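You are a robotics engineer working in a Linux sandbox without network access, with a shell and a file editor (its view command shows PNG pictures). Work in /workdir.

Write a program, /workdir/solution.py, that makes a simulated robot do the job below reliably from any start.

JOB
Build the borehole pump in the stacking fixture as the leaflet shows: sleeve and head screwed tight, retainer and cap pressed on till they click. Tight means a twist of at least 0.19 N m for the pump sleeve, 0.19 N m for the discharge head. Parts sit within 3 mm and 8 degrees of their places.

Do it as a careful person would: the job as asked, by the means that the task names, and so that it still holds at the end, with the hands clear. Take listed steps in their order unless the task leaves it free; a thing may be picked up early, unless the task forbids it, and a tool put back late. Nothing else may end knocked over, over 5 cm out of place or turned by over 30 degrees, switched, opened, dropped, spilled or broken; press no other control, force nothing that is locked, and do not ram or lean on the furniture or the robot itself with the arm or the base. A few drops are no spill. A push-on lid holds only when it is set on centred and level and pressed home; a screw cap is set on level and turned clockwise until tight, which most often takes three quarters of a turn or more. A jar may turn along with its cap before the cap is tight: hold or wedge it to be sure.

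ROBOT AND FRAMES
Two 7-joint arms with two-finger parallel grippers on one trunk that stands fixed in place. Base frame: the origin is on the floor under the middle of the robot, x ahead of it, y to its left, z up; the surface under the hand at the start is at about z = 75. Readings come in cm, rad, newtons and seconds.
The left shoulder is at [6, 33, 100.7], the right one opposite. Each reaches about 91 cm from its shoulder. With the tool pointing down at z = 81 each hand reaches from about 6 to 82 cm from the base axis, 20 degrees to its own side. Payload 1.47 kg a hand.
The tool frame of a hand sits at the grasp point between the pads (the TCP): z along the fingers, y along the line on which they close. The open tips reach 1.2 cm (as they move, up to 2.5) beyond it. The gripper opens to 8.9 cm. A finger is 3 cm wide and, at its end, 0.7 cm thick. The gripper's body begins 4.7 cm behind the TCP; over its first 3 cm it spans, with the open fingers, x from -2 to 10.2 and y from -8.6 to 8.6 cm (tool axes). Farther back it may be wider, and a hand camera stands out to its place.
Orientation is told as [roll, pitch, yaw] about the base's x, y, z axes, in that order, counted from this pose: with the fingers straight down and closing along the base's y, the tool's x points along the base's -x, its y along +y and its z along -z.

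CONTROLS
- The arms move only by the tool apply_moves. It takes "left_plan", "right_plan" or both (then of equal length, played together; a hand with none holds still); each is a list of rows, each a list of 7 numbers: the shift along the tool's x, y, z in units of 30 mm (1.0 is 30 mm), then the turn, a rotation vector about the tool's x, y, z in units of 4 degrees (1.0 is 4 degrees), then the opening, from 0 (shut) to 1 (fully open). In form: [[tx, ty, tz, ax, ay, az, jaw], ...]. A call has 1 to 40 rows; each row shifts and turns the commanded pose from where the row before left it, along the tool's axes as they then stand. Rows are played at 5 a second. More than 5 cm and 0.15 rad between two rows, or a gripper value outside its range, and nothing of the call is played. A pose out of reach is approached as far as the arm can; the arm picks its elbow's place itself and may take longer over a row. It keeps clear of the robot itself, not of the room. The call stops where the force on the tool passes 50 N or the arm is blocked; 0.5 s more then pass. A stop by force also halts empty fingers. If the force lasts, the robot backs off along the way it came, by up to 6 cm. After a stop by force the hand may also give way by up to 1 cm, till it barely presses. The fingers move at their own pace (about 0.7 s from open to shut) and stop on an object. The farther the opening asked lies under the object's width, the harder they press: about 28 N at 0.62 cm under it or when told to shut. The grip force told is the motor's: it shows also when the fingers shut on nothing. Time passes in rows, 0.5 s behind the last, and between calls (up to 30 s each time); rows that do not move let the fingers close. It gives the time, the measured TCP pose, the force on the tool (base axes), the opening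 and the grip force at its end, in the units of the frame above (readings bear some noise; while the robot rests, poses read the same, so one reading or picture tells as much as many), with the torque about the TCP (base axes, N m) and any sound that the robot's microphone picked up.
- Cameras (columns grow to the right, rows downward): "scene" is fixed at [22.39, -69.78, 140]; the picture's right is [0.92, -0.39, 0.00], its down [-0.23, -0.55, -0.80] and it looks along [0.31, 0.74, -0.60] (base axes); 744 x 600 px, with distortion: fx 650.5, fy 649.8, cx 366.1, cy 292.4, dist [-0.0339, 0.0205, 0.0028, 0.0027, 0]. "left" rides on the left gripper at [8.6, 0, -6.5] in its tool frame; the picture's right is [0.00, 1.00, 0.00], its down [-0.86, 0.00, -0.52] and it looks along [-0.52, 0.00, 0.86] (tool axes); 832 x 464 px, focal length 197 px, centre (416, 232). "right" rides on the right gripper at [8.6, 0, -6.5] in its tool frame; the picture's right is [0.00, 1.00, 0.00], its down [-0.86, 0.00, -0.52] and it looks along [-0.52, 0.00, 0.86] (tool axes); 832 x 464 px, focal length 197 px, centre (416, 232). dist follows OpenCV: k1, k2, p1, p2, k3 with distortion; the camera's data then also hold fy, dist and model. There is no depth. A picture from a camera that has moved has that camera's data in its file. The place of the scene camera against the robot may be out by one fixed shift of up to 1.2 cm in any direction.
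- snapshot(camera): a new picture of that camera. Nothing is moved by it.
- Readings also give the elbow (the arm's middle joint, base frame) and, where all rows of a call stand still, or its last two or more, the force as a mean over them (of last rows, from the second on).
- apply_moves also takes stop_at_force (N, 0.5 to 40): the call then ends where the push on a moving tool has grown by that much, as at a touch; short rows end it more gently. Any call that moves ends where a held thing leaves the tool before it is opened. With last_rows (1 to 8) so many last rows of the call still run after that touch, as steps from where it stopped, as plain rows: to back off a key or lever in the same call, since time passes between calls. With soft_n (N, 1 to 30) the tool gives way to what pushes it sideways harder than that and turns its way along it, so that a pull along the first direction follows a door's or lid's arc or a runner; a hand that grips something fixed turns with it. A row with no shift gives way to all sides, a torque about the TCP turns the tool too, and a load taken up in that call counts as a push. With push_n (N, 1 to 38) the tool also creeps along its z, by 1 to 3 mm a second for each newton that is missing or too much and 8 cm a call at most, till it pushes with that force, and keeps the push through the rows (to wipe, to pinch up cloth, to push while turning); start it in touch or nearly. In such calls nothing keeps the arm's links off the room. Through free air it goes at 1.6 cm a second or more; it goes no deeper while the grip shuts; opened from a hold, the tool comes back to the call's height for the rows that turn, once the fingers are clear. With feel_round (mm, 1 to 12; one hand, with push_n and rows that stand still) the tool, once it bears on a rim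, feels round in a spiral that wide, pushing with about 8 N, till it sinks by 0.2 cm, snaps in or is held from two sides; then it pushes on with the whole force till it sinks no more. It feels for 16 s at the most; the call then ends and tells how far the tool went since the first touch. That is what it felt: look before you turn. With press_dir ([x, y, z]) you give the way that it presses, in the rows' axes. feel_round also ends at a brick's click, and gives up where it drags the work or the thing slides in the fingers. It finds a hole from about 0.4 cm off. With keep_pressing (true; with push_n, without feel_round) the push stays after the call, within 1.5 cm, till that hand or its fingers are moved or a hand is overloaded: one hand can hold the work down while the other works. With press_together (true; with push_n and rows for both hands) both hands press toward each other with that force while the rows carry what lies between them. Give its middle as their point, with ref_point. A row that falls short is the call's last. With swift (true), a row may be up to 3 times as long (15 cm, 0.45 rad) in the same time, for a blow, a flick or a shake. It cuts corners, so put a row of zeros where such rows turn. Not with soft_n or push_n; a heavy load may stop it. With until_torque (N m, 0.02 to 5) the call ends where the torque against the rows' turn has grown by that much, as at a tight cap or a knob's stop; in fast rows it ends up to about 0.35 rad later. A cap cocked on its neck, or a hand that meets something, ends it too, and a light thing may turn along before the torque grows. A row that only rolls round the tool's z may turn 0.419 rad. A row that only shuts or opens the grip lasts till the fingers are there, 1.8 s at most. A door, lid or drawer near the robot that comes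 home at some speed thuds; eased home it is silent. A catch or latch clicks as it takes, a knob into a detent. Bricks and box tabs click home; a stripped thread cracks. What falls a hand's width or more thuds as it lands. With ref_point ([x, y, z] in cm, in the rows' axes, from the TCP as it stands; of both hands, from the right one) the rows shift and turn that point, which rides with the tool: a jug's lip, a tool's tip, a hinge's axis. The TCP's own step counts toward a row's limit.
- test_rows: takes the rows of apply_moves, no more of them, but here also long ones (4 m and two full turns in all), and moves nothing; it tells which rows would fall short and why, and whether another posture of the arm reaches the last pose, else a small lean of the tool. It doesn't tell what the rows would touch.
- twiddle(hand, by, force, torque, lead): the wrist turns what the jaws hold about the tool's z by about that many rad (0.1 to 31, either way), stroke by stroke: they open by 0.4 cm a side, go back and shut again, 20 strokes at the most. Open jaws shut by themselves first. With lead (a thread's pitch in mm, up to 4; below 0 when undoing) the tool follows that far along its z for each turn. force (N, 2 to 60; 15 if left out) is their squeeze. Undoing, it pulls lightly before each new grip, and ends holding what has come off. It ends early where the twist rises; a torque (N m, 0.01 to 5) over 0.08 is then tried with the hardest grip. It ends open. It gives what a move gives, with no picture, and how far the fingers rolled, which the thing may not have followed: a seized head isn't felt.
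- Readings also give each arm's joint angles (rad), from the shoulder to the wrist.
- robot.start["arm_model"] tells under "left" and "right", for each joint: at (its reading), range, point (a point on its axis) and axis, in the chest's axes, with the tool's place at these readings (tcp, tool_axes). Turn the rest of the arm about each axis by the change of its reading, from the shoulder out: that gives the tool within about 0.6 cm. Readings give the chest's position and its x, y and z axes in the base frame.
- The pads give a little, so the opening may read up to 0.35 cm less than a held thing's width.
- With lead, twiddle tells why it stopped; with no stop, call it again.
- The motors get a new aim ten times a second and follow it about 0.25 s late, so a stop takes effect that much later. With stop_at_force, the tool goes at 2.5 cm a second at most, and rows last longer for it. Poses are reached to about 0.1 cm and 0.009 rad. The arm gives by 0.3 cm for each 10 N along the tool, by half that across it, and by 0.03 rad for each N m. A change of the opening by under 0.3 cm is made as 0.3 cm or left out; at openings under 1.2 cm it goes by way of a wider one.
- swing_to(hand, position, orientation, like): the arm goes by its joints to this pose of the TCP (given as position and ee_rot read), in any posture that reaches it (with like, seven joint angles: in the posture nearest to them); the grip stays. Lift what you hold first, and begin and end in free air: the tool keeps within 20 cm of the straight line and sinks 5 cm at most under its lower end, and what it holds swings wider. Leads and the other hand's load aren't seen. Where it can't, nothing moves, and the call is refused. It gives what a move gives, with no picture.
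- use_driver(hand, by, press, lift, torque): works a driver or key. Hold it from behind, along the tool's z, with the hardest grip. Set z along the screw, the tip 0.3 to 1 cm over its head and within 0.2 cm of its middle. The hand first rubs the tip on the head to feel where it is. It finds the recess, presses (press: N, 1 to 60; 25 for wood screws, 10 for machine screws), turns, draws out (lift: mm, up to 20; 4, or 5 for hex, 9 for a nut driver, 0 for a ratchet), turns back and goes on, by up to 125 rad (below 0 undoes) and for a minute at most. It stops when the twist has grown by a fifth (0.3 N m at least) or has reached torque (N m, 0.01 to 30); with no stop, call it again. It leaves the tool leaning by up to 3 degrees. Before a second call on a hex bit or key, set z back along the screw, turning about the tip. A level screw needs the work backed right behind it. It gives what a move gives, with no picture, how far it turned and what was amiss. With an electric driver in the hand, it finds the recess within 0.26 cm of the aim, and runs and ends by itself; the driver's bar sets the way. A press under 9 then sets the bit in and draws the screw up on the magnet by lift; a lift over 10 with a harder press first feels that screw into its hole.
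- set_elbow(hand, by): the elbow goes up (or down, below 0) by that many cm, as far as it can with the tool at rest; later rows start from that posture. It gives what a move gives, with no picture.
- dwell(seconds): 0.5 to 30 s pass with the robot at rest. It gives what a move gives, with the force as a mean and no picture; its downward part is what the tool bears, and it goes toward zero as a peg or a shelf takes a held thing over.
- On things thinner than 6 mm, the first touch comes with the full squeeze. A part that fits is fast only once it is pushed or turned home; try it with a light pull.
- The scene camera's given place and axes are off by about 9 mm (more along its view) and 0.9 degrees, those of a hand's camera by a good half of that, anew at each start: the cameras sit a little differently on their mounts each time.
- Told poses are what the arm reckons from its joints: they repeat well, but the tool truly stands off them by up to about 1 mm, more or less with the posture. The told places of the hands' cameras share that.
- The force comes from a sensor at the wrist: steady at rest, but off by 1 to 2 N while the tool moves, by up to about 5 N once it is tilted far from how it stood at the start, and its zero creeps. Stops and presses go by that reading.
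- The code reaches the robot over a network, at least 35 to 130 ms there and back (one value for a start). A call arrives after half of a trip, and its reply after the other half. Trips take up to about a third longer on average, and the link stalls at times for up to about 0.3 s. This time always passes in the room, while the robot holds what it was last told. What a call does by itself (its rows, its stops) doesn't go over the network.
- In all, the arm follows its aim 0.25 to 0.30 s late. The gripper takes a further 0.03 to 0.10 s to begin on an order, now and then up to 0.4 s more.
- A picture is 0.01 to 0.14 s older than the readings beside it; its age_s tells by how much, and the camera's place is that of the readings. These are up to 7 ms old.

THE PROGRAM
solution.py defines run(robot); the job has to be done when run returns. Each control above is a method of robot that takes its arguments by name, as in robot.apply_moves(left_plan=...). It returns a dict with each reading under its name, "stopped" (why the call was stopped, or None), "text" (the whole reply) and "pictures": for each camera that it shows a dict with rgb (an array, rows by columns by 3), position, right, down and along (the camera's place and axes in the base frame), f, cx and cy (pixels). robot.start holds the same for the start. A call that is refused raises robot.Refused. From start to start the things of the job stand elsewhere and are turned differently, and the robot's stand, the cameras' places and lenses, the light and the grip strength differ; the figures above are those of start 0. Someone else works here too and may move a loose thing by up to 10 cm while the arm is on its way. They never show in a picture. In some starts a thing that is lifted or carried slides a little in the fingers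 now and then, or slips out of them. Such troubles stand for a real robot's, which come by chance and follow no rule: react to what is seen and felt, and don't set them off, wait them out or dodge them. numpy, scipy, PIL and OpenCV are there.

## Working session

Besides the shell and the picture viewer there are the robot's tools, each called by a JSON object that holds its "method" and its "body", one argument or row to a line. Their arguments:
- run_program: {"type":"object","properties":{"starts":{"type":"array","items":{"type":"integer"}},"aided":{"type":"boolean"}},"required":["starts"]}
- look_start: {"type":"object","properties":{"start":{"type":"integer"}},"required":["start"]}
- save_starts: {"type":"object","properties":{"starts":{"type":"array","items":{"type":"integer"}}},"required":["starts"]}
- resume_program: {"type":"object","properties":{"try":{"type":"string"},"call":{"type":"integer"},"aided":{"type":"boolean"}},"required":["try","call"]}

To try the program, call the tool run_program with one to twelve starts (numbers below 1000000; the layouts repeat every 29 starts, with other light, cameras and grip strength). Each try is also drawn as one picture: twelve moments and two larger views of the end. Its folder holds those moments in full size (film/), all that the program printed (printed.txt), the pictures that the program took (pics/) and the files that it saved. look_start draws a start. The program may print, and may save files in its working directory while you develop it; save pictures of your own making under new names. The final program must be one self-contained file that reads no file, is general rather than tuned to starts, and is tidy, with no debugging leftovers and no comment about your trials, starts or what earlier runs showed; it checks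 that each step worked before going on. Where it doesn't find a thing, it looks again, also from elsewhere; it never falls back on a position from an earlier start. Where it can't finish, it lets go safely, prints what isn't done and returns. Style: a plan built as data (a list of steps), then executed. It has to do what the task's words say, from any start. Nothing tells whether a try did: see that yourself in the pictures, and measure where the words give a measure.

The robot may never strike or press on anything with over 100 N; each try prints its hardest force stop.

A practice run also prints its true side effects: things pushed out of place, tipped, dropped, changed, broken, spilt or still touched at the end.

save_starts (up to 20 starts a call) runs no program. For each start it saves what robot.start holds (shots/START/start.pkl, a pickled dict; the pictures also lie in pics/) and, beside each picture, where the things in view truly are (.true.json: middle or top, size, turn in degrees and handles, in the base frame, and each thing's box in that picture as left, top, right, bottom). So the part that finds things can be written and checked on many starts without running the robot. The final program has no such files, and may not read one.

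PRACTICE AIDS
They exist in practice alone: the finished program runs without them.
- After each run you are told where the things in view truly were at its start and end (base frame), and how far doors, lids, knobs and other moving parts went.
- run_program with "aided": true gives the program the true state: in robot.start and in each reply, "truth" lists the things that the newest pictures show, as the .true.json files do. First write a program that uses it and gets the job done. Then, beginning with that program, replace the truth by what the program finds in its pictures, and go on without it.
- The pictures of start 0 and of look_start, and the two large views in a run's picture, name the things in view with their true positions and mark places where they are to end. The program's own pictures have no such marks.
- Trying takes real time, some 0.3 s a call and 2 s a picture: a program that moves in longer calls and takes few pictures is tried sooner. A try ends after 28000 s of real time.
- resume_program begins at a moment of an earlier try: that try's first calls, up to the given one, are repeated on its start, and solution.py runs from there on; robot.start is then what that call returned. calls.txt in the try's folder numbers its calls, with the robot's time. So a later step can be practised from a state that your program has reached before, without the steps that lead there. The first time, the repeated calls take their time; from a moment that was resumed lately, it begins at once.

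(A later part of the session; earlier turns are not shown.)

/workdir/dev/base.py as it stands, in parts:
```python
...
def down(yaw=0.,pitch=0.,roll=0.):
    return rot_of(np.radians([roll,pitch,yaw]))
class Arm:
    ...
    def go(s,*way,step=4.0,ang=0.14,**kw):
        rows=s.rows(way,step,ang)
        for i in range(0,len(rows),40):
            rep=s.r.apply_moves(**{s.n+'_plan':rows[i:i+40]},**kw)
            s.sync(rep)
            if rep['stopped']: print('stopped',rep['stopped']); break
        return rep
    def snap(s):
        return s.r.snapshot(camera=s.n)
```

{"method": "run_program", "body": {
  "starts": [0],
  "aided": true
}}

```text
start 0: the program ran to its end; ended at 13 s after 14 calls; force stops 0; side effects: none; picture: runs/004_start0/film.png
truly, at the start (base frame, cm): intake housing middle [46.4, 23.5, 77.8], turned 50.0 degrees; pump shaft middle [56.1, 29.0, 82.5], turned -69.0 degrees; stage impeller middle [34.5, 18.3, 76.2], turned -118.0 degrees; stage diffuser middle [61.5, 3.9, 76.2], turned -112.0 degrees; stage impeller middle [48.6, 42.1, 76.2], turned -40.0 degrees; stage diffuser middle [39.2, 8.6, 76.2], turned 151.0 degrees; stage impeller middle [35.3, 27.2, 76.2], turned 56.0 degrees; stage diffuser middle [32.0, -23.6, 76.2], turned 154.0 degrees; stage impeller middle [38.3, 39.9, 76.2], turned 140.0 degrees; stage diffuser middle [40.5, -1.8, 76.2], turned -76.0 degrees; top bearing middle [60.5, 19.0, 75.8], turned 55.0 degrees; valve poppet middle [57.4, -8.6, 76.8], turned 36.0 degrees; pump sleeve middle [74.0, -23.1, 77.7], turned -69.0 degrees; discharge head middle [41.6, -20.3, 77.5], turned -53.0 degrees; valve retainer middle [50.3, -12.7, 75.9], turned -90.0 degrees; outlet cap middle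 [50.9, -24.4, 75.6], turned 150.0 degrees
truly, at the end (base frame, cm): intake housing middle [46.4, 23.5, 77.8], turned 50.0 degrees; pump shaft middle [56.1, 29.0, 82.5], turned -69.0 degrees; stage impeller middle [34.5, 18.3, 76.2], turned -118.0 degrees; stage diffuser middle [61.5, 3.9, 76.2], turned -112.0 degrees; stage impeller middle [48.6, 42.1, 76.2], turned -40.0 degrees; stage diffuser middle [39.2, 8.6, 76.2], turned 151.0 degrees; stage impeller middle [35.3, 27.2, 76.2], turned 56.0 degrees; stage diffuser middle [32.0, -23.6, 76.2], turned 154.0 degrees; stage impeller middle [38.3, 39.9, 76.2], turned 140.0 degrees; stage diffuser middle [40.5, -1.8, 76.2], turned -76.0 degrees; top bearing middle [60.5, 19.0, 75.8], turned 55.0 degrees; valve poppet middle [57.4, -8.6, 76.8], turned 36.0 degrees; pump sleeve middle [74.0, -23.1, 77.7], turned -69.0 degrees; discharge head middle [41.6, -20.3, 77.5], turned -53.0 degrees; valve retainer middle [50.3, -12.7, 75.9], turned -90.0 degrees; outlet cap middle [50.9, -24.4, 75.6], turned 150.0 degrees
time_s: 1.9
left_position: [44.63, 25.26, 100.89]
left_ee_rot: [0.0, 0.0, 0.0]
left_force: [0.2, -0.1, 0.0]
left_torque: [0.01, 0.04, 0.0]
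left_finger_gap: 8.88
left_finger_force: 0.1
left_joint angles: [1.33, -0.527, -0.942, 2.185, -0.435, 1.311, -2.564]
left_elbow: [7.19, 45.71, 127.62]
right_position: [39.99, -35.07, 107.02]
right_ee_rot: [0.003, 0.0, 0.002]
right_force: [0.4, 0.3, 0.3]
right_torque: [-0.03, 0.06, 0.01]
right_finger_gap: 8.88
right_finger_force: 0.1
right_joint angles: [0.89, -0.66, -0.681, 2.171, -0.393, 1.517, -2.8]
right_elbow: [-0.7, -46.51, 126.28]
right joints allow a turn about the tool's z of: [6.283, -1.222]
chest position: [0.02, 0.02, 100.7]
chest axes: [[1.0, -0.0001, 0.0], [0.0001, 1.0, -0.0001], [0.0, 0.0001, 1.0]]
dict_keys(['stopped', 'text', 'time_s', 'left_position', 'left_ee_rot', 'left_force', 'left_torque', 'left_finger_gap', 'left_finger_force', 'left_joint angles', 'left_elbow', 'right_position', 'right_ee_rot', 'right_force', 'right_torque', 'right_finger_gap', 'right_finger_force', 'right_joint angles', 'right_elbow', "right joints allow a turn about the tool's z of", 'chest position', 'chest axes', 'truth', 'pictures']) dict_keys([])
taken
```

```bash
cd /workdir; ls -R runs/004_start0 | head -40; cat runs/004_start0/calls.txt | cut -c1-200; python3 -c "
import cv2,glob,numpy as np
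fs=sorted(glob.glob('runs/004_start0/pics/*left.png')); print(fs)
ims=[cv2.imread(f) for f in fs[-6:]]
cv2.imwrite('view/a.png',np.vstack([np.hstack(ims[i:i+2]) for i in (0,2,4)]))
"
```

```text
runs/004_start0:
calls.txt
film
film.png
out.pkl
pics
printed.txt
solution.py

runs/004_start0/film:
00_0s.png
01_0s.png
02_5s.png
03_5s.png
04_5s.png
05_5s.png
06_12s.png
07_12s.png
08_12s.png
09_12s.png
10_13s.png
11_13s.png

runs/004_start0/pics:
000_left.json
000_left.png
000_right.json
000_right.png
000_scene.json
000_scene.png
003_left.json
003_left.png
006_left.json
006_left.png
008_left.json
008_left.png
010_left.json
010_left.png
012_left.json
012_left.png
1 1.9 s apply_moves
2 3.8 s apply_moves
3 3.9 s snapshot
4 5.2 s apply_moves
5 5.3 s snapshot
6 6.7 s apply_moves
7 6.8 s snapshot
8 8.3 s apply_moves
9 8.4 s snapshot
10 10.0 s apply_moves
11 10.1 s snapshot
12 11.5 s apply_moves
13 11.6 s snapshot
14 13.3 s apply_moves
['runs/004_start0/pics/000_left.png', 'runs/004_start0/pics/003_left.png', 'runs/004_start0/pics/006_left.png', 'runs/004_start0/pics/008_left.png', 'runs/004_start0/pics/010_left.png', 'runs/004_start0/pics/012_left.png', 'runs/004_start0/pics/015_left.png']
```

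View /workdir/view/a.png

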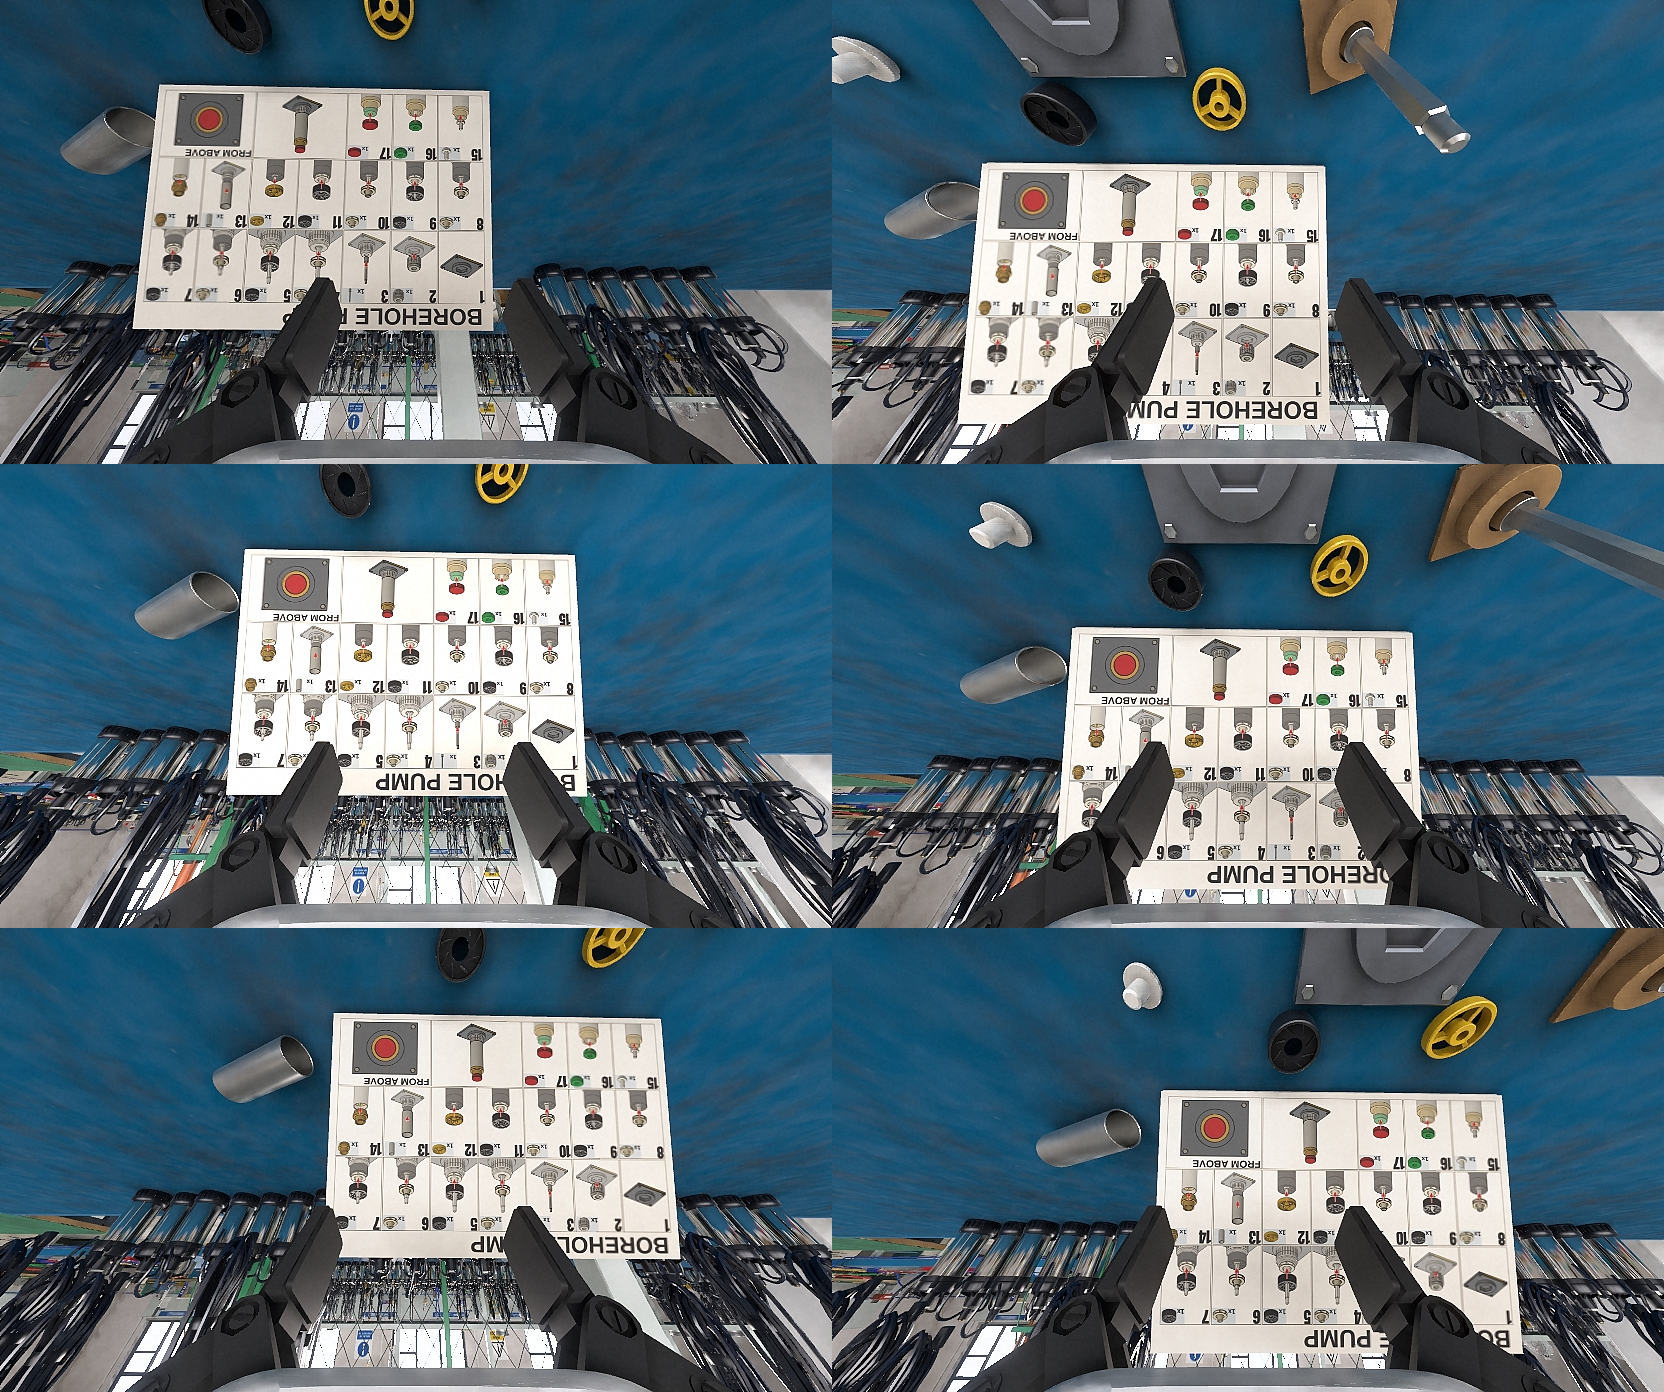

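```bash
cd /workdir; cat >> dev/base.py <<'E'
def ray(c,u,v):
    d=np.array(c['along'])+np.array(c['right'])*(u-c['cx'])/c['f']+np.array(c['down'])*(v-c['cy'])/c['f']
    return np.array(c['position'],float),d/np.linalg.norm(d)
def tri(rays):
    A=np.zeros((3,3));b=np.zeros(3)
    for o,d in rays:
        M=np.eye(3)-np.outer(d,d);A+=M;b+=M@o
    return np.linalg.solve(A,b)
def proj(c,P):
    d=np.asarray(P,float)-np.array(c['position']); z=d@np.array(c['along'])
    return np.stack([c['cx']+c['f']*(d@np.array(c['right']))/z,c['cy']+c['f']*(d@np.array(c['down']))/z],-1)
E
python3 -c "
import sys; sys.path.insert(0,'dev')
from base import *
o=pickle.load(open('runs/004_start0/out.pkl','rb'))
c=[x['pictures']['left'] for x in o]
print(c[0]['position'],c[0]['right'],c[0]['along'])
for a,b in [((160,85),(334,1013-928)),((489,91),(662,1019-928)),((133,329),(325,1252-928)),((494,330),(681,1258-928))]:
    print(tri([ray(c[0],*a),ray(c[4],*b)]))
"
```

```text
[ 56.5   22.03 105.28] [-1.8e-03  1.0e+00  8.0e-04] [ 0.8294  0.0019 -0.5586]
[ 66.87180285 -10.45339905  75.74518106]
[67.32721588 31.4092355  76.22970544]
[ 81.74654077 -10.71047256 101.54227171]
[ 82.2723348  31.2895672 101.8538476]
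```

```bash
cd /workdir; cat dev/base.py > solution.py; cat >> solution.py <<'E'
CAM=np.array([8.6,0,-6.5]); AL=np.array([-0.5175,0,0.8557])
def run(robot):
    L=Arm(robot,'left'); R=Arm(robot,'right')
    rep=R.go(([40,-35,107],None,None))
    out=[]
    Q=down(0,-29)
    for k,ys in ((0.72,(24,11,-2)),(0.45,(-2,11,24)),(0.18,(17,8))):
      for y in ys:
        P=np.array([67,y,76])+k*np.array([15,0,25.7])
        c=P-13.3*(Q@AL)
        L.go((c-Q@CAM+[-3,0,2],Q,None),(c-Q@CAM,Q,None))
        out.append(L.snap())
        L.go((c-Q@CAM+[-3,0,2],Q,None))
    L.go(([50,12,100],down(0),None))
    pickle.dump(out,open('out.pkl','wb'))
    T={t['name']:t for t in robot.start['truth']} if isinstance(robot.start['truth'],list) else None
    out=[]
    for nm,p,top in (('fix',(52,12),77.5),('hous',(46.4,23.5),80.6),('imp',(38.3,39.9),77.4),('diff',(40.5,-1.8),77.4),('bear',(60.5,19),76.6),('popp',(57.4,-8.6),78.7),('ret',(50.3,-12.7),76.8),('head',(41.6,-20.3),80),('cap',(50.9,-24.4),76.3),('shaft',(56.1,29),89.4)):
        A=R if p[1]<0 else L
        if nm=='diff': L.go(([40,40,100],down(0),None))
        if nm=='bear': R.go(([40,-30,100],down(0),None))
        if nm=='popp': L.go(([40,40,100],down(0),None))
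        A.go(([A.p[0],A.p[1],96],None,None),([p[0],p[1],96],down(0),None),([p[0],p[1],top+1.5],down(0),None))
        out.append((nm,A.n,A.snap()))
        if nm not in('bear','shaft','popp'):
            A.go(([p[0]+5,p[1],top+3],down(0),None))
        else: A.go(([p[0]-2,p[1],top+0.5],down(0,-25),None))
        out.append((nm,A.n,A.snap()))
        A.go(([p[0],p[1],96],down(0),None))
    pickle.dump(out,open('out2.pkl','wb'))
E
```

```text
(no output)
```

{"method": "run_program", "body": {
  "starts": [0],
  "aided": true
}}

```text
start 0: the program ran to its end; ended at 99 s after 79 calls; force stops 0; side effects: none; picture: runs/005_start0/film.png
truly, at the start (base frame, cm): intake housing middle [46.4, 23.5, 77.8], turned 50.0 degrees; pump shaft middle [56.1, 29.0, 82.5], turned -69.0 degrees; stage impeller middle [34.5, 18.3, 76.2], turned -118.0 degrees; stage diffuser middle [61.5, 3.9, 76.2], turned -112.0 degrees; stage impeller middle [48.6, 42.1, 76.2], turned -40.0 degrees; stage diffuser middle [39.2, 8.6, 76.2], turned 151.0 degrees; stage impeller middle [35.3, 27.2, 76.2], turned 56.0 degrees; stage diffuser middle [32.0, -23.6, 76.2], turned 154.0 degrees; stage impeller middle [38.3, 39.9, 76.2], turned 140.0 degrees; stage diffuser middle [40.5, -1.8, 76.2], turned -76.0 degrees; top bearing middle [60.5, 19.0, 75.8], turned 55.0 degrees; valve poppet middle [57.4, -8.6, 76.8], turned 36.0 degrees; pump sleeve middle [74.0, -23.1, 77.7], turned -69.0 degrees; discharge head middle [41.6, -20.3, 77.5], turned -53.0 degrees; valve retainer middle [50.3, -12.7, 75.9], turned -90.0 degrees; outlet cap middle [50.9, -24.4, 75.6], turned 150.0 degrees
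truly, at the end (base frame, cm): intake housing middle [46.4, 23.5, 77.8], turned 50.0 degrees; pump shaft middle [56.1, 29.0, 82.5], turned -69.0 degrees; stage impeller middle [34.5, 18.3, 76.2], turned -118.0 degrees; stage diffuser middle [61.5, 3.9, 76.2], turned -112.0 degrees; stage impeller middle [48.6, 42.1, 76.2], turned -40.0 degrees; stage diffuser middle [39.2, 8.6, 76.2], turned 151.0 degrees; stage impeller middle [35.3, 27.2, 76.2], turned 56.0 degrees; stage diffuser middle [32.0, -23.6, 76.2], turned 154.0 degrees; stage impeller middle [38.3, 39.9, 76.2], turned 140.0 degrees; stage diffuser middle [40.5, -1.8, 76.2], turned -76.0 degrees; top bearing middle [60.5, 19.0, 75.8], turned 55.0 degrees; valve poppet middle [57.4, -8.6, 76.8], turned 36.0 degrees; pump sleeve middle [74.0, -23.1, 77.7], turned -69.0 degrees; discharge head middle [41.6, -20.3, 77.5], turned -53.0 degrees; valve retainer middle [50.3, -12.7, 75.9], turned -90.0 degrees; outlet cap middle [50.9, -24.4, 75.6], turned 150.0 degrees
```

```bash
cd /workdir; python3 -c "
import sys; sys.path.insert(0,'dev')
from base import *
o=pickle.load(open('runs/005_start0/out.pkl','rb'))
cs=[x['pictures']['left'] for x in o]
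W,H=1890,1350
u,v=np.meshgrid(np.linspace(0,1,W),np.linspace(0,1,H))
TL=np.array([82.27,31.29,101.85]);TR=np.array([81.75,-10.71,101.54]);BL=np.array([67.33,31.41,76.23])
P=TL+u[...,None]*(TR-TL)+v[...,None]*(BL-TL)
best=np.full((H,W),1e9);img=np.zeros((H,W,3),np.uint8)
for c in cs:
    q=proj(c,P).astype(np.float32)
    w=cv2.remap(c['rgb'],q[...,0],q[...,1],cv2.INTER_CUBIC)
    d=np.hypot(q[...,0]-416,q[...,1]-200)+1000*(q[...,1]>275)*(abs(q[...,0]-416)>70)+1000*(q[...,1]>430)
    m=d<best;img[m]=w[m];best[m]=d[m]
cv2.imwrite('view/leaf.png',img[:,:,::-1])
o=pickle.load(open('runs/005_start0/out2.pkl','rb'))
ims=[]
for nm,h,r in o:
    ims.append(cv2.resize(r['pictures'][h]['rgb'][100:400,266:566,::-1][::-1,::-1],None,fx=1.3,fy=1.3,interpolation=cv2.INTER_CUBIC))
cv2.imwrite('view/a.png',np.vstack([np.hstack(ims[0:10:2]),np.hstack(ims[1:10:2]),np.hstack(ims[10::2]),np.hstack(ims[11::2])]))
"
```

```text
(no output)
```

View /workdir/view/leaf.png

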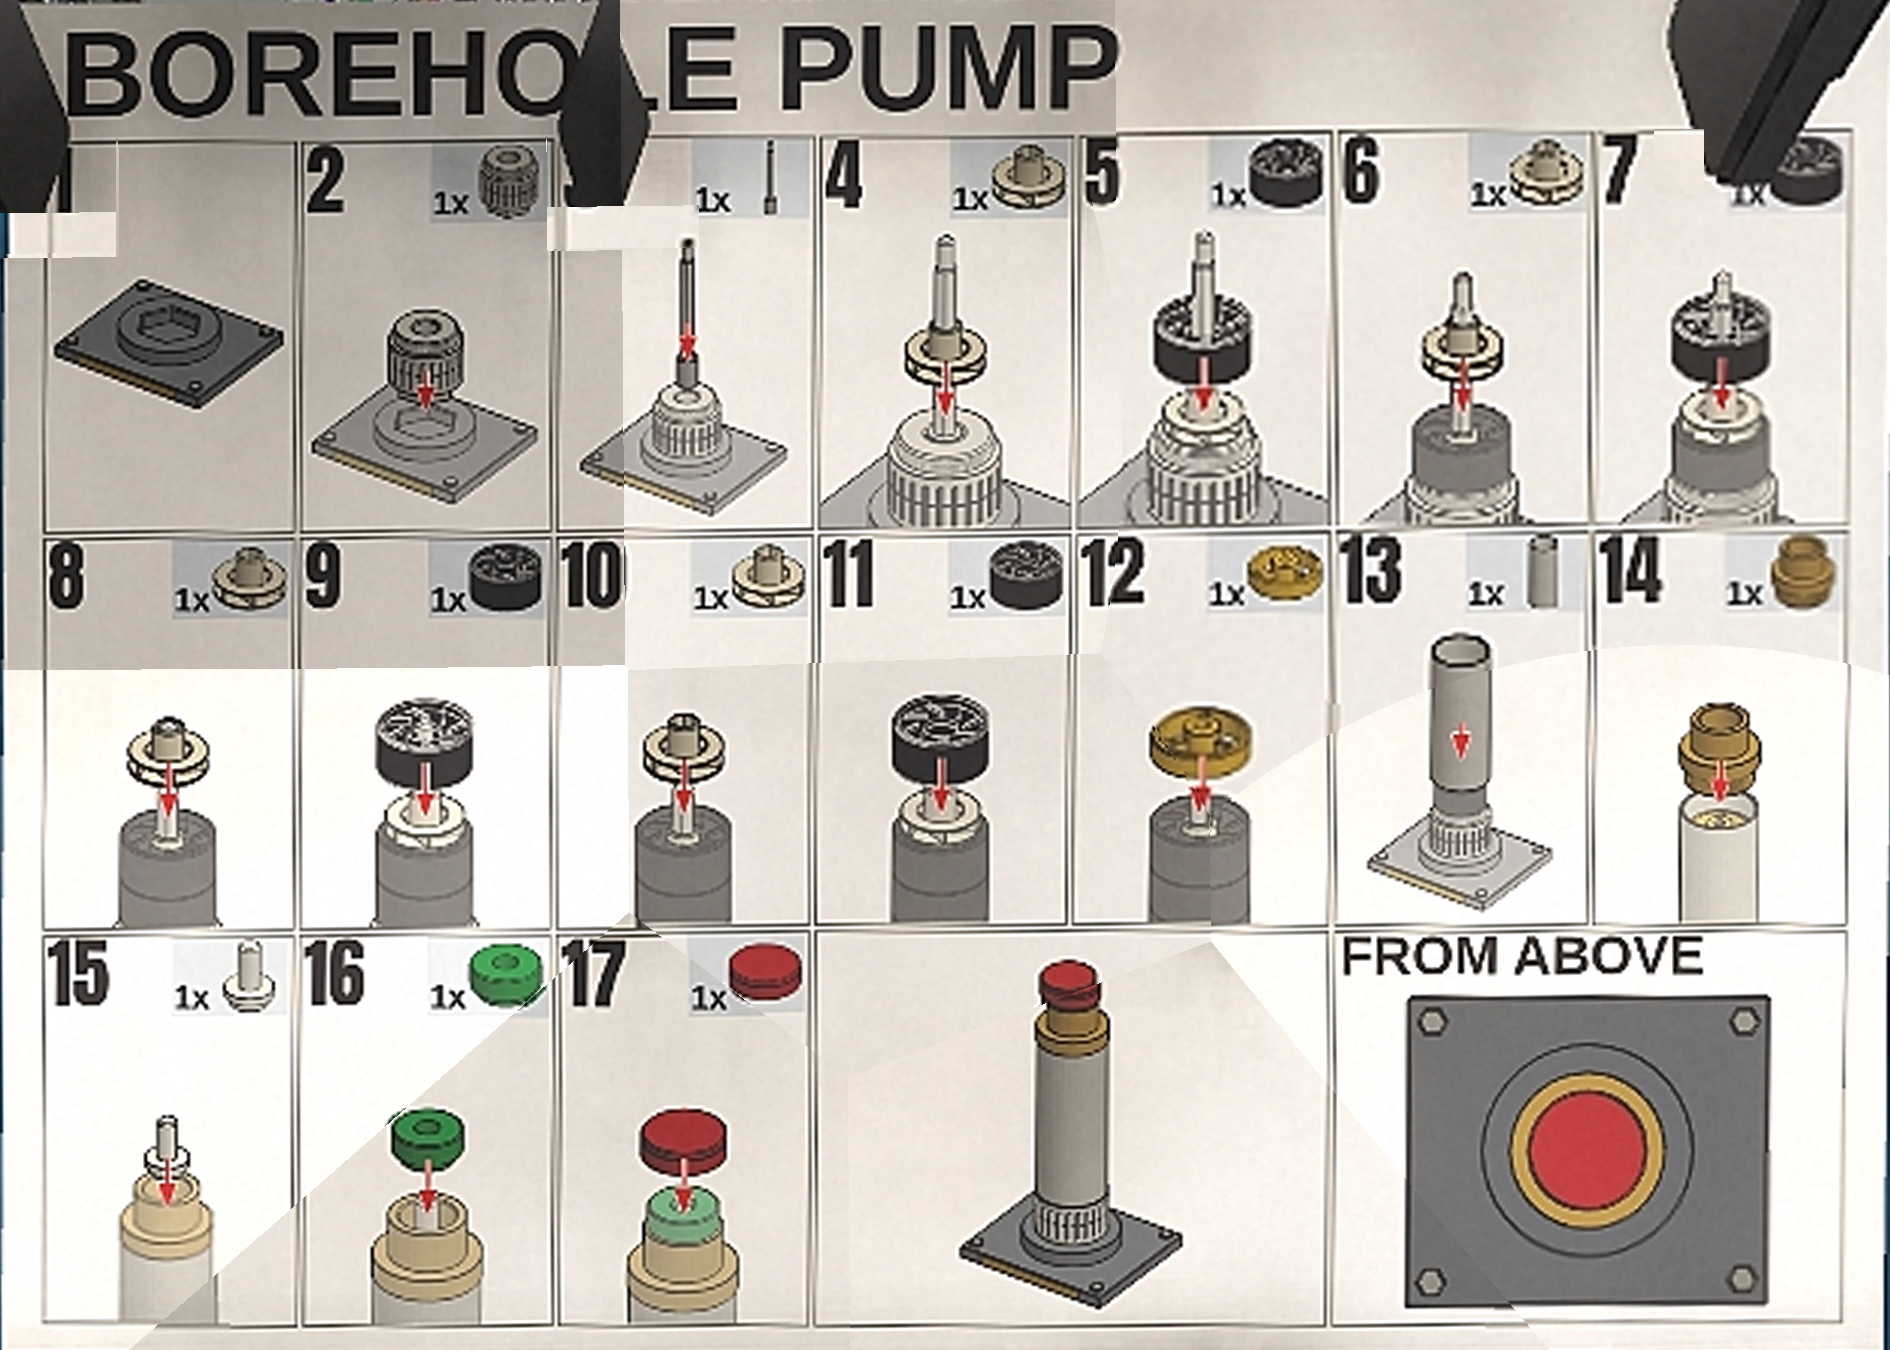

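View /workdir/view/a.png

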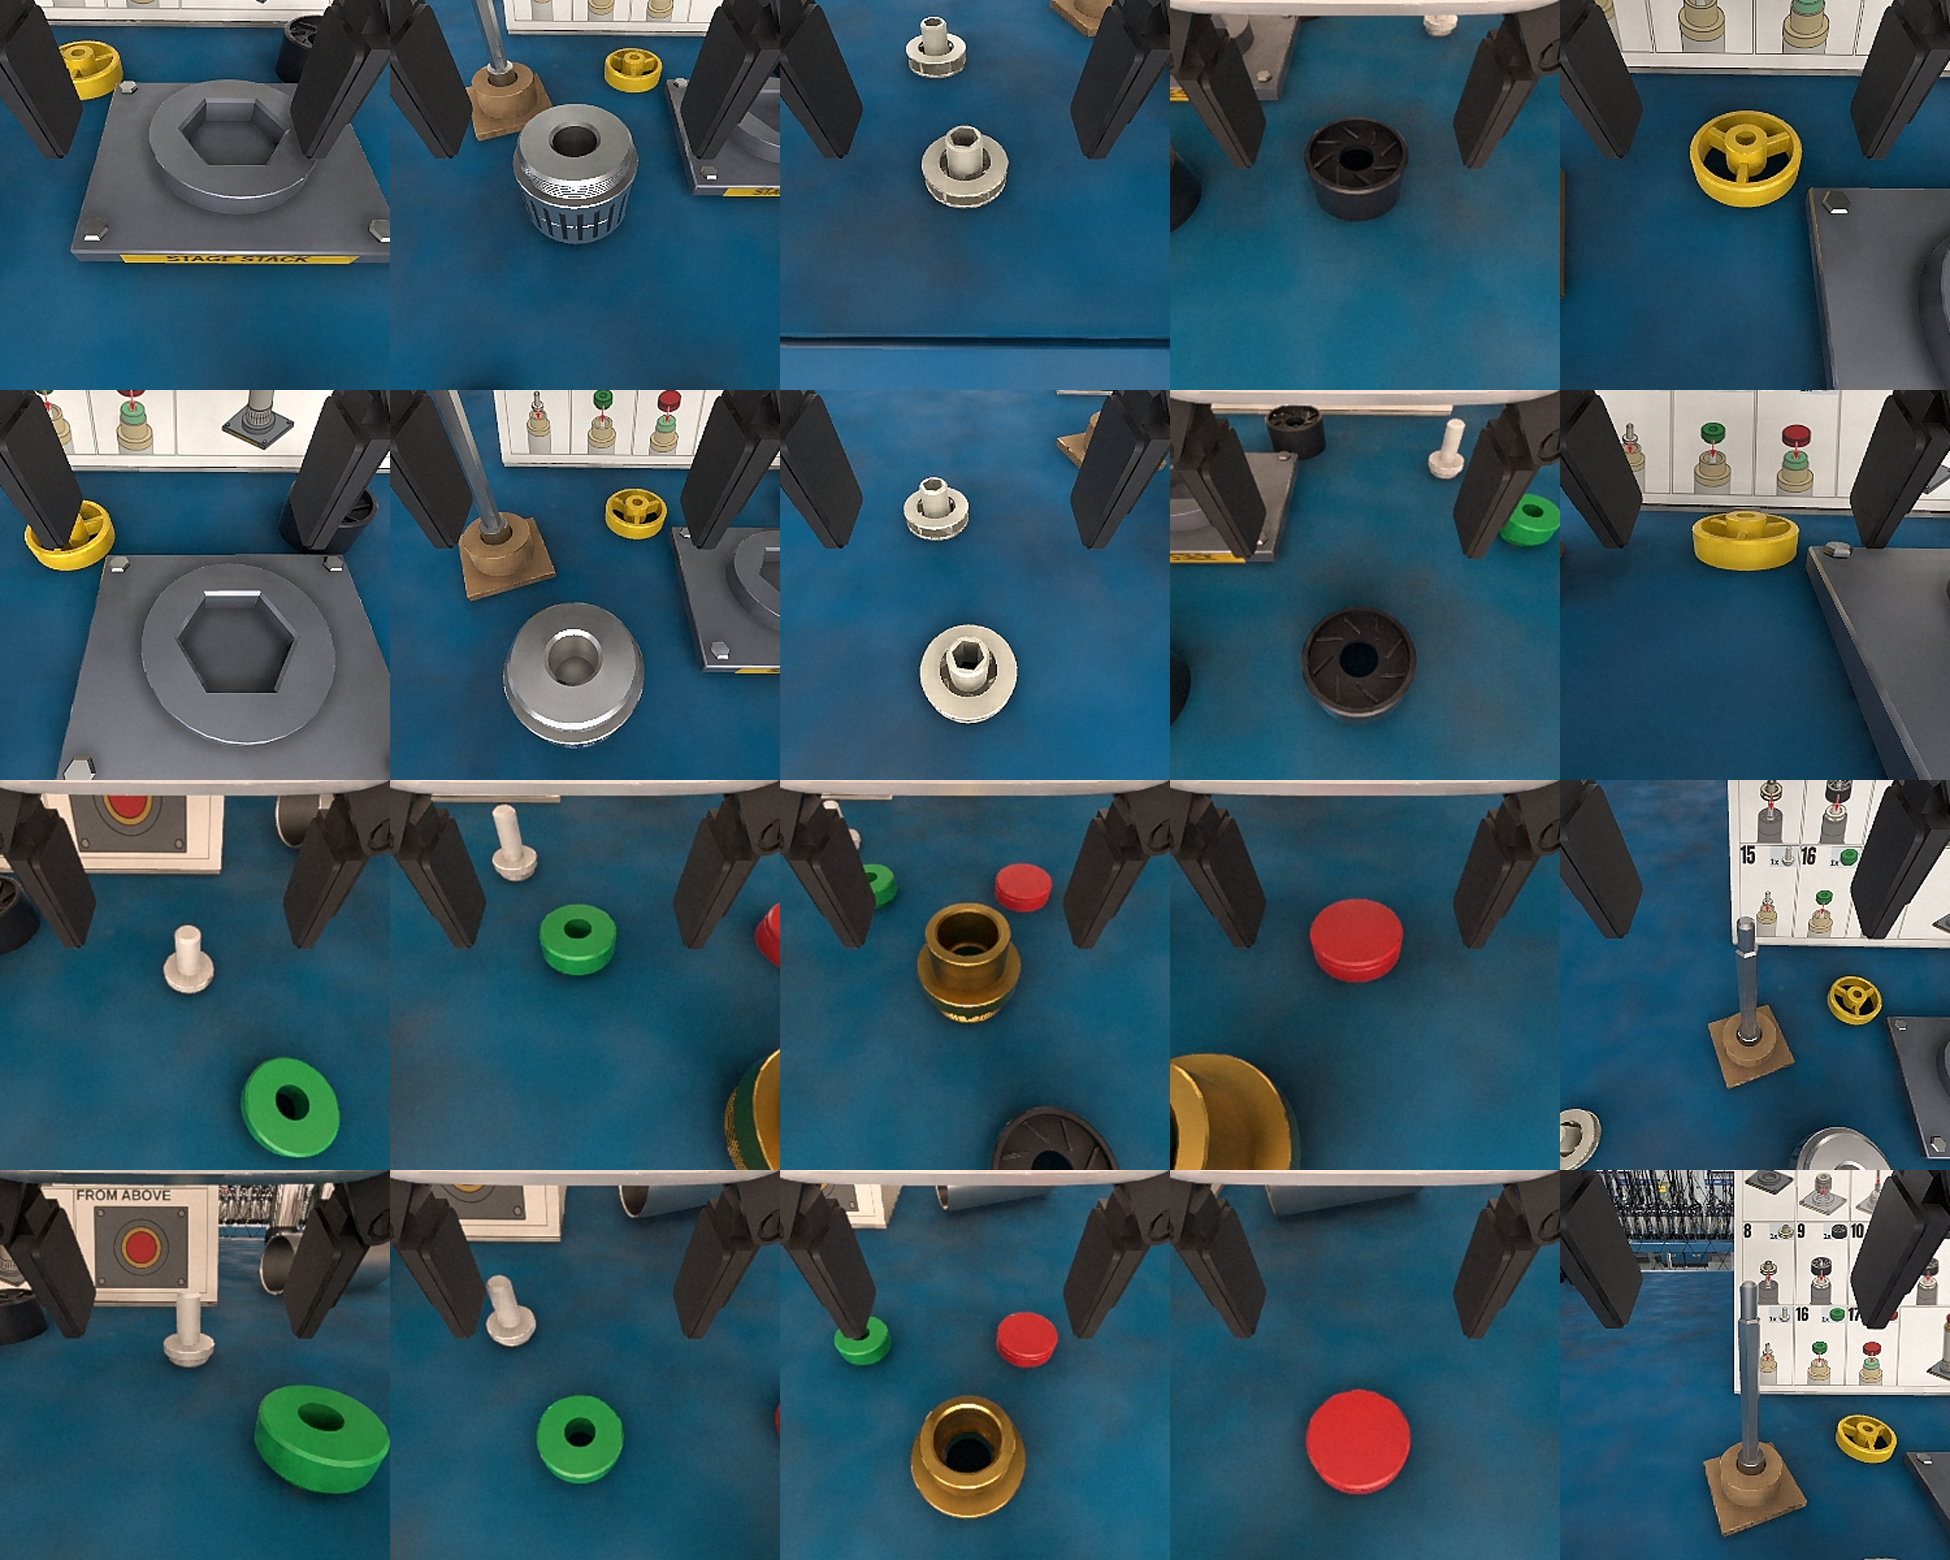

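```bash
cd /workdir
cat dev/base.py > solution.py; cat >> solution.py <<'E'
CAM=np.array([8.6,0,-6.5]); AL=np.array([-0.5175,0,0.8557])
def run(robot):
    L=Arm(robot,'left'); R=Arm(robot,'right')
    out=[]
    def view(A,P,Q,d):
        c=np.array(P)-d*(Q@AL)
        rep=A.go((c-Q@CAM,Q,None))
        s=A.snap(); return s['pictures'][A.n],{k:v for k,v in rep.items() if k!='pictures'}
    L.go(([42,12,104],down(0),1))
    R.go(([42,-20,104],down(90,-59),1))
    for jaw in (1,0.55,0.2,0):
        L.go((L.p,None,jaw),(L.p,None,jaw),(L.p,None,jaw))
        out.append(('grip',)+view(R,[42,12,110],down(90,-59),26))
    L.go(([42,12,104],down(90),1))
    for jaw in (1,0.8,0.6,0.4,0.2,0):
        L.go((L.p,None,jaw),(L.p,None,jaw),(L.p,None,jaw))
        out.append(('grip',)+view(R,[42,12,107],down(90,-59),24))
    print(L.rep['text'])
    for nm,p,z in (('hous',(46.4,23.5),79.5),('imp',(38.3,39.9),78.7),('diff',(39.2,8.6),77.8),('bear',(60.5,19),77.6),('shaft',(56.1,29),87.5),('popp',(57.4,-8.6),79.5),('ret',(50.3,-12.7),78),('head',(41.6,-20.3),80.5),('cap',(50.9,-24.4),77.6)):
        A,B,sg=(R,L,-1) if p[1]<0 else (L,R,1)
        B.go(([42,-sg*30,104],down(90*sg,-59),1))
        A.go(([A.p[0],A.p[1],100],down(0),1),([p[0],p[1],100],down(0),0.8),([p[0],p[1],z],down(0),0.8))
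        A.go((A.p,None,0),(A.p,None,0),(A.p,None,0),(A.p,None,0))
        print(nm,A.rep[A.n+'_finger_gap'],A.rep[A.n+'_finger_force'],A.rep[A.n+'_force'])
        hz=104 if nm!='shaft' else 110
        A.go(([p[0],p[1],hz],None,None),([42,sg*8,hz],down(-90*sg*0+90*sg*0),None))
        A.go(([42,sg*8,hz],down(-50*sg),None))
        c=[42,sg*8,hz-(z-76.5 if nm!='shaft' else 9)]
        out.append((nm,)+view(B,c,down(90*sg,-59),15))
        out.append((nm,)+view(B,c,down(90*sg,-95),15))
        out.append((nm+'own',A.snap()['pictures'][A.n],{k:v for k,v in A.rep.items() if k!='pictures'}))
        B.go(([42,-sg*30,104],down(90*sg,-59),1))
        A.go(([p[0],p[1],hz],down(0),None),([p[0],p[1],z+2],None,None))
        A.go(([p[0],p[1],z],None,None),step=0.5)
        A.go((A.p,None,0.8),(A.p,None,0.8),(A.p,None,0.8),([p[0],p[1],100],None,None))
    pickle.dump(out,open('out.pkl','wb'))
E
```

```text
(no output)
```

{"method": "run_program", "body": {
  "starts": [0],
  "aided": true
}}

```text
start 0: the program ran to its end; ended at 236 s after 159 calls; force stops 0; side effects: none; picture: runs/006_start0/film.png
truly, at the start (base frame, cm): intake housing middle [46.4, 23.5, 77.8], turned 50.0 degrees; pump shaft middle [56.1, 29.0, 82.5], turned -69.0 degrees; stage impeller middle [34.5, 18.3, 76.2], turned -118.0 degrees; stage diffuser middle [61.5, 3.9, 76.2], turned -112.0 degrees; stage impeller middle [48.6, 42.1, 76.2], turned -40.0 degrees; stage diffuser middle [39.2, 8.6, 76.2], turned 151.0 degrees; stage impeller middle [35.3, 27.2, 76.2], turned 56.0 degrees; stage diffuser middle [32.0, -23.6, 76.2], turned 154.0 degrees; stage impeller middle [38.3, 39.9, 76.2], turned 140.0 degrees; stage diffuser middle [40.5, -1.8, 76.2], turned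 -76.0 degrees; top bearing middle [60.5, 19.0, 75.8], turned 55.0 degrees; valve poppet middle [57.4, -8.6, 76.8], turned 36.0 degrees; pump sleeve middle [74.0, -23.1, 77.7], turned -69.0 degrees; discharge head middle [41.6, -20.3, 77.5], turned -53.0 degrees; valve retainer middle [50.3, -12.7, 75.9], turned -90.0 degrees; outlet cap middle [50.9, -24.4, 75.6], turned 150.0 degrees
truly, at the end (base frame, cm): intake housing middle [46.4, 23.5, 77.8], turned 50.0 degrees; pump shaft middle [56.0, 29.2, 82.5], turned -58.0 degrees; stage impeller middle [34.5, 18.3, 76.2], turned -118.0 degrees; stage diffuser middle [61.5, 3.9, 76.2], turned -112.0 degrees; stage impeller middle [48.6, 42.1, 76.2], turned -40.0 degrees; stage diffuser middle [38.9, 8.6, 76.2], turned 151.0 degrees; stage impeller middle [35.3, 27.2, 76.2], turned 56.0 degrees; stage diffuser middle [32.0, -23.6, 76.2], turned 154.0 degrees; stage impeller middle [38.4, 39.9, 76.2], turned 137.0 degrees; stage diffuser middle [40.5, -1.8, 76.2], turned -76.0 degrees; top bearing middle [60.6, 19.0, 75.8], turned 55.0 degrees; valve poppet middle [57.4, -8.6, 76.8], turned 35.0 degrees; pump sleeve middle [74.0, -23.1, 77.7], turned -69.0 degrees; discharge head middle [41.8, -20.3, 77.5], turned -53.0 degrees; valve retainer middle [59.6, -14.9, 75.9], turned -92.0 degrees; outlet cap middle [51.0, -24.4, 75.6], turned 149.0 degrees
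time_s: 31.5
left_position: [42.07, 12.03, 104.03]
left_ee_rot: [0.0, 0.0, 1.571]
left_force: [0.2, 0.1, -0.1]
left_mean force: [0.19, 0.04, 0.05]
left_torque: [-0.01, 0.03, 0.0]
left_finger_gap: 0.0
left_finger_force: 23.1
left_joint angles: [1.25, -0.267, -0.641, 2.049, -0.164, 1.312, -0.902]
left_elbow: [7.8, 37.49, 130.12]
right_position: [40.95, -7.32, 110.46]
right_ee_rot: [0.141, -0.927, 1.292]
right_force: [0.3, 0.1, 0.5]
right_mean force: [0.34, -0.02, 0.37]
right_torque: [-0.04, 0.04, 0.02]
right_finger_gap: 8.88
right_finger_force: 0.0
right_joint angles: [2.327, -2.011, -0.764, 2.334, -1.319, 1.51, -3.058]
right_elbow: [27.91, -51.01, 91.7]
left joints allow a turn about the tool's z of: [2.967, -4.014]
chest position: [0.02, 0.01, 100.7]
chest axes: [[1.0, 0.0, 0.0], [0.0, 1.0, 0.0], [0.0, 0.0, 1.0]]
hous 5.55 28.2 [0.5, 0.2, -0.4]
imp 1.56 27.9 [0.2, -0.1, 0.2]
diff 4.8 27.6 [0.6, 0.3, 0.0]
bear 4.71 28.0 [0.5, 0.3, -0.3]
shaft 1.05 27.8 [0.8, 0.2, 0.0]
popp 1.2 27.6 [0.0, 0.6, 0.2]
ret 0.0 22.2 [-0.1, 0.6, 0.5]
head 3.96 27.8 [-1.2, -1.7, 1.3]
cap 4.23 27.9 [0.0, 0.6, 0.7]
```

```bash
cd /workdir; python3 -c "
import sys; sys.path.insert(0,'dev')
from base import *
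o=pickle.load(open('runs/006_start0/out.pkl','rb'))
def cr(c,P,w=130,s=1.5):
    u,v=proj(c,P).astype(int); M=np.array([[-s,0,s*(u+w)],[0,-s,s*(v+w)]],float)
    return cv2.warpAffine(c['rgb'][:,:,::-1],M,(int(2*w*s),int(2*w*s)),flags=cv2.INTER_CUBIC)
ims=[cr(c,[42,12,109],110,2.2) for n,c,r in o[:10]]
cv2.imwrite('view/a.png',np.vstack([np.hstack([ims[i] for i in (0,3,4,7)])]))
ims=[]
for n,c,r in o[10:]:
    if n.endswith('own'): continue
    h='right' if n in('popp','ret','head','cap') else 'left'
    ims.append(cr(c,np.array(r[h+'_position'])-[0,0,2.5 if n!='shaft' else 7],55 if n!='shaft' else 110,3.5 if n!='shaft' else 1.75))
ims=ims[:12]+ims[14:]
cv2.imwrite('view/b.png',np.vstack([np.hstack(ims[i:i+4]) for i in (0,4,8,12)]))
"
```

```text
(no output)
```

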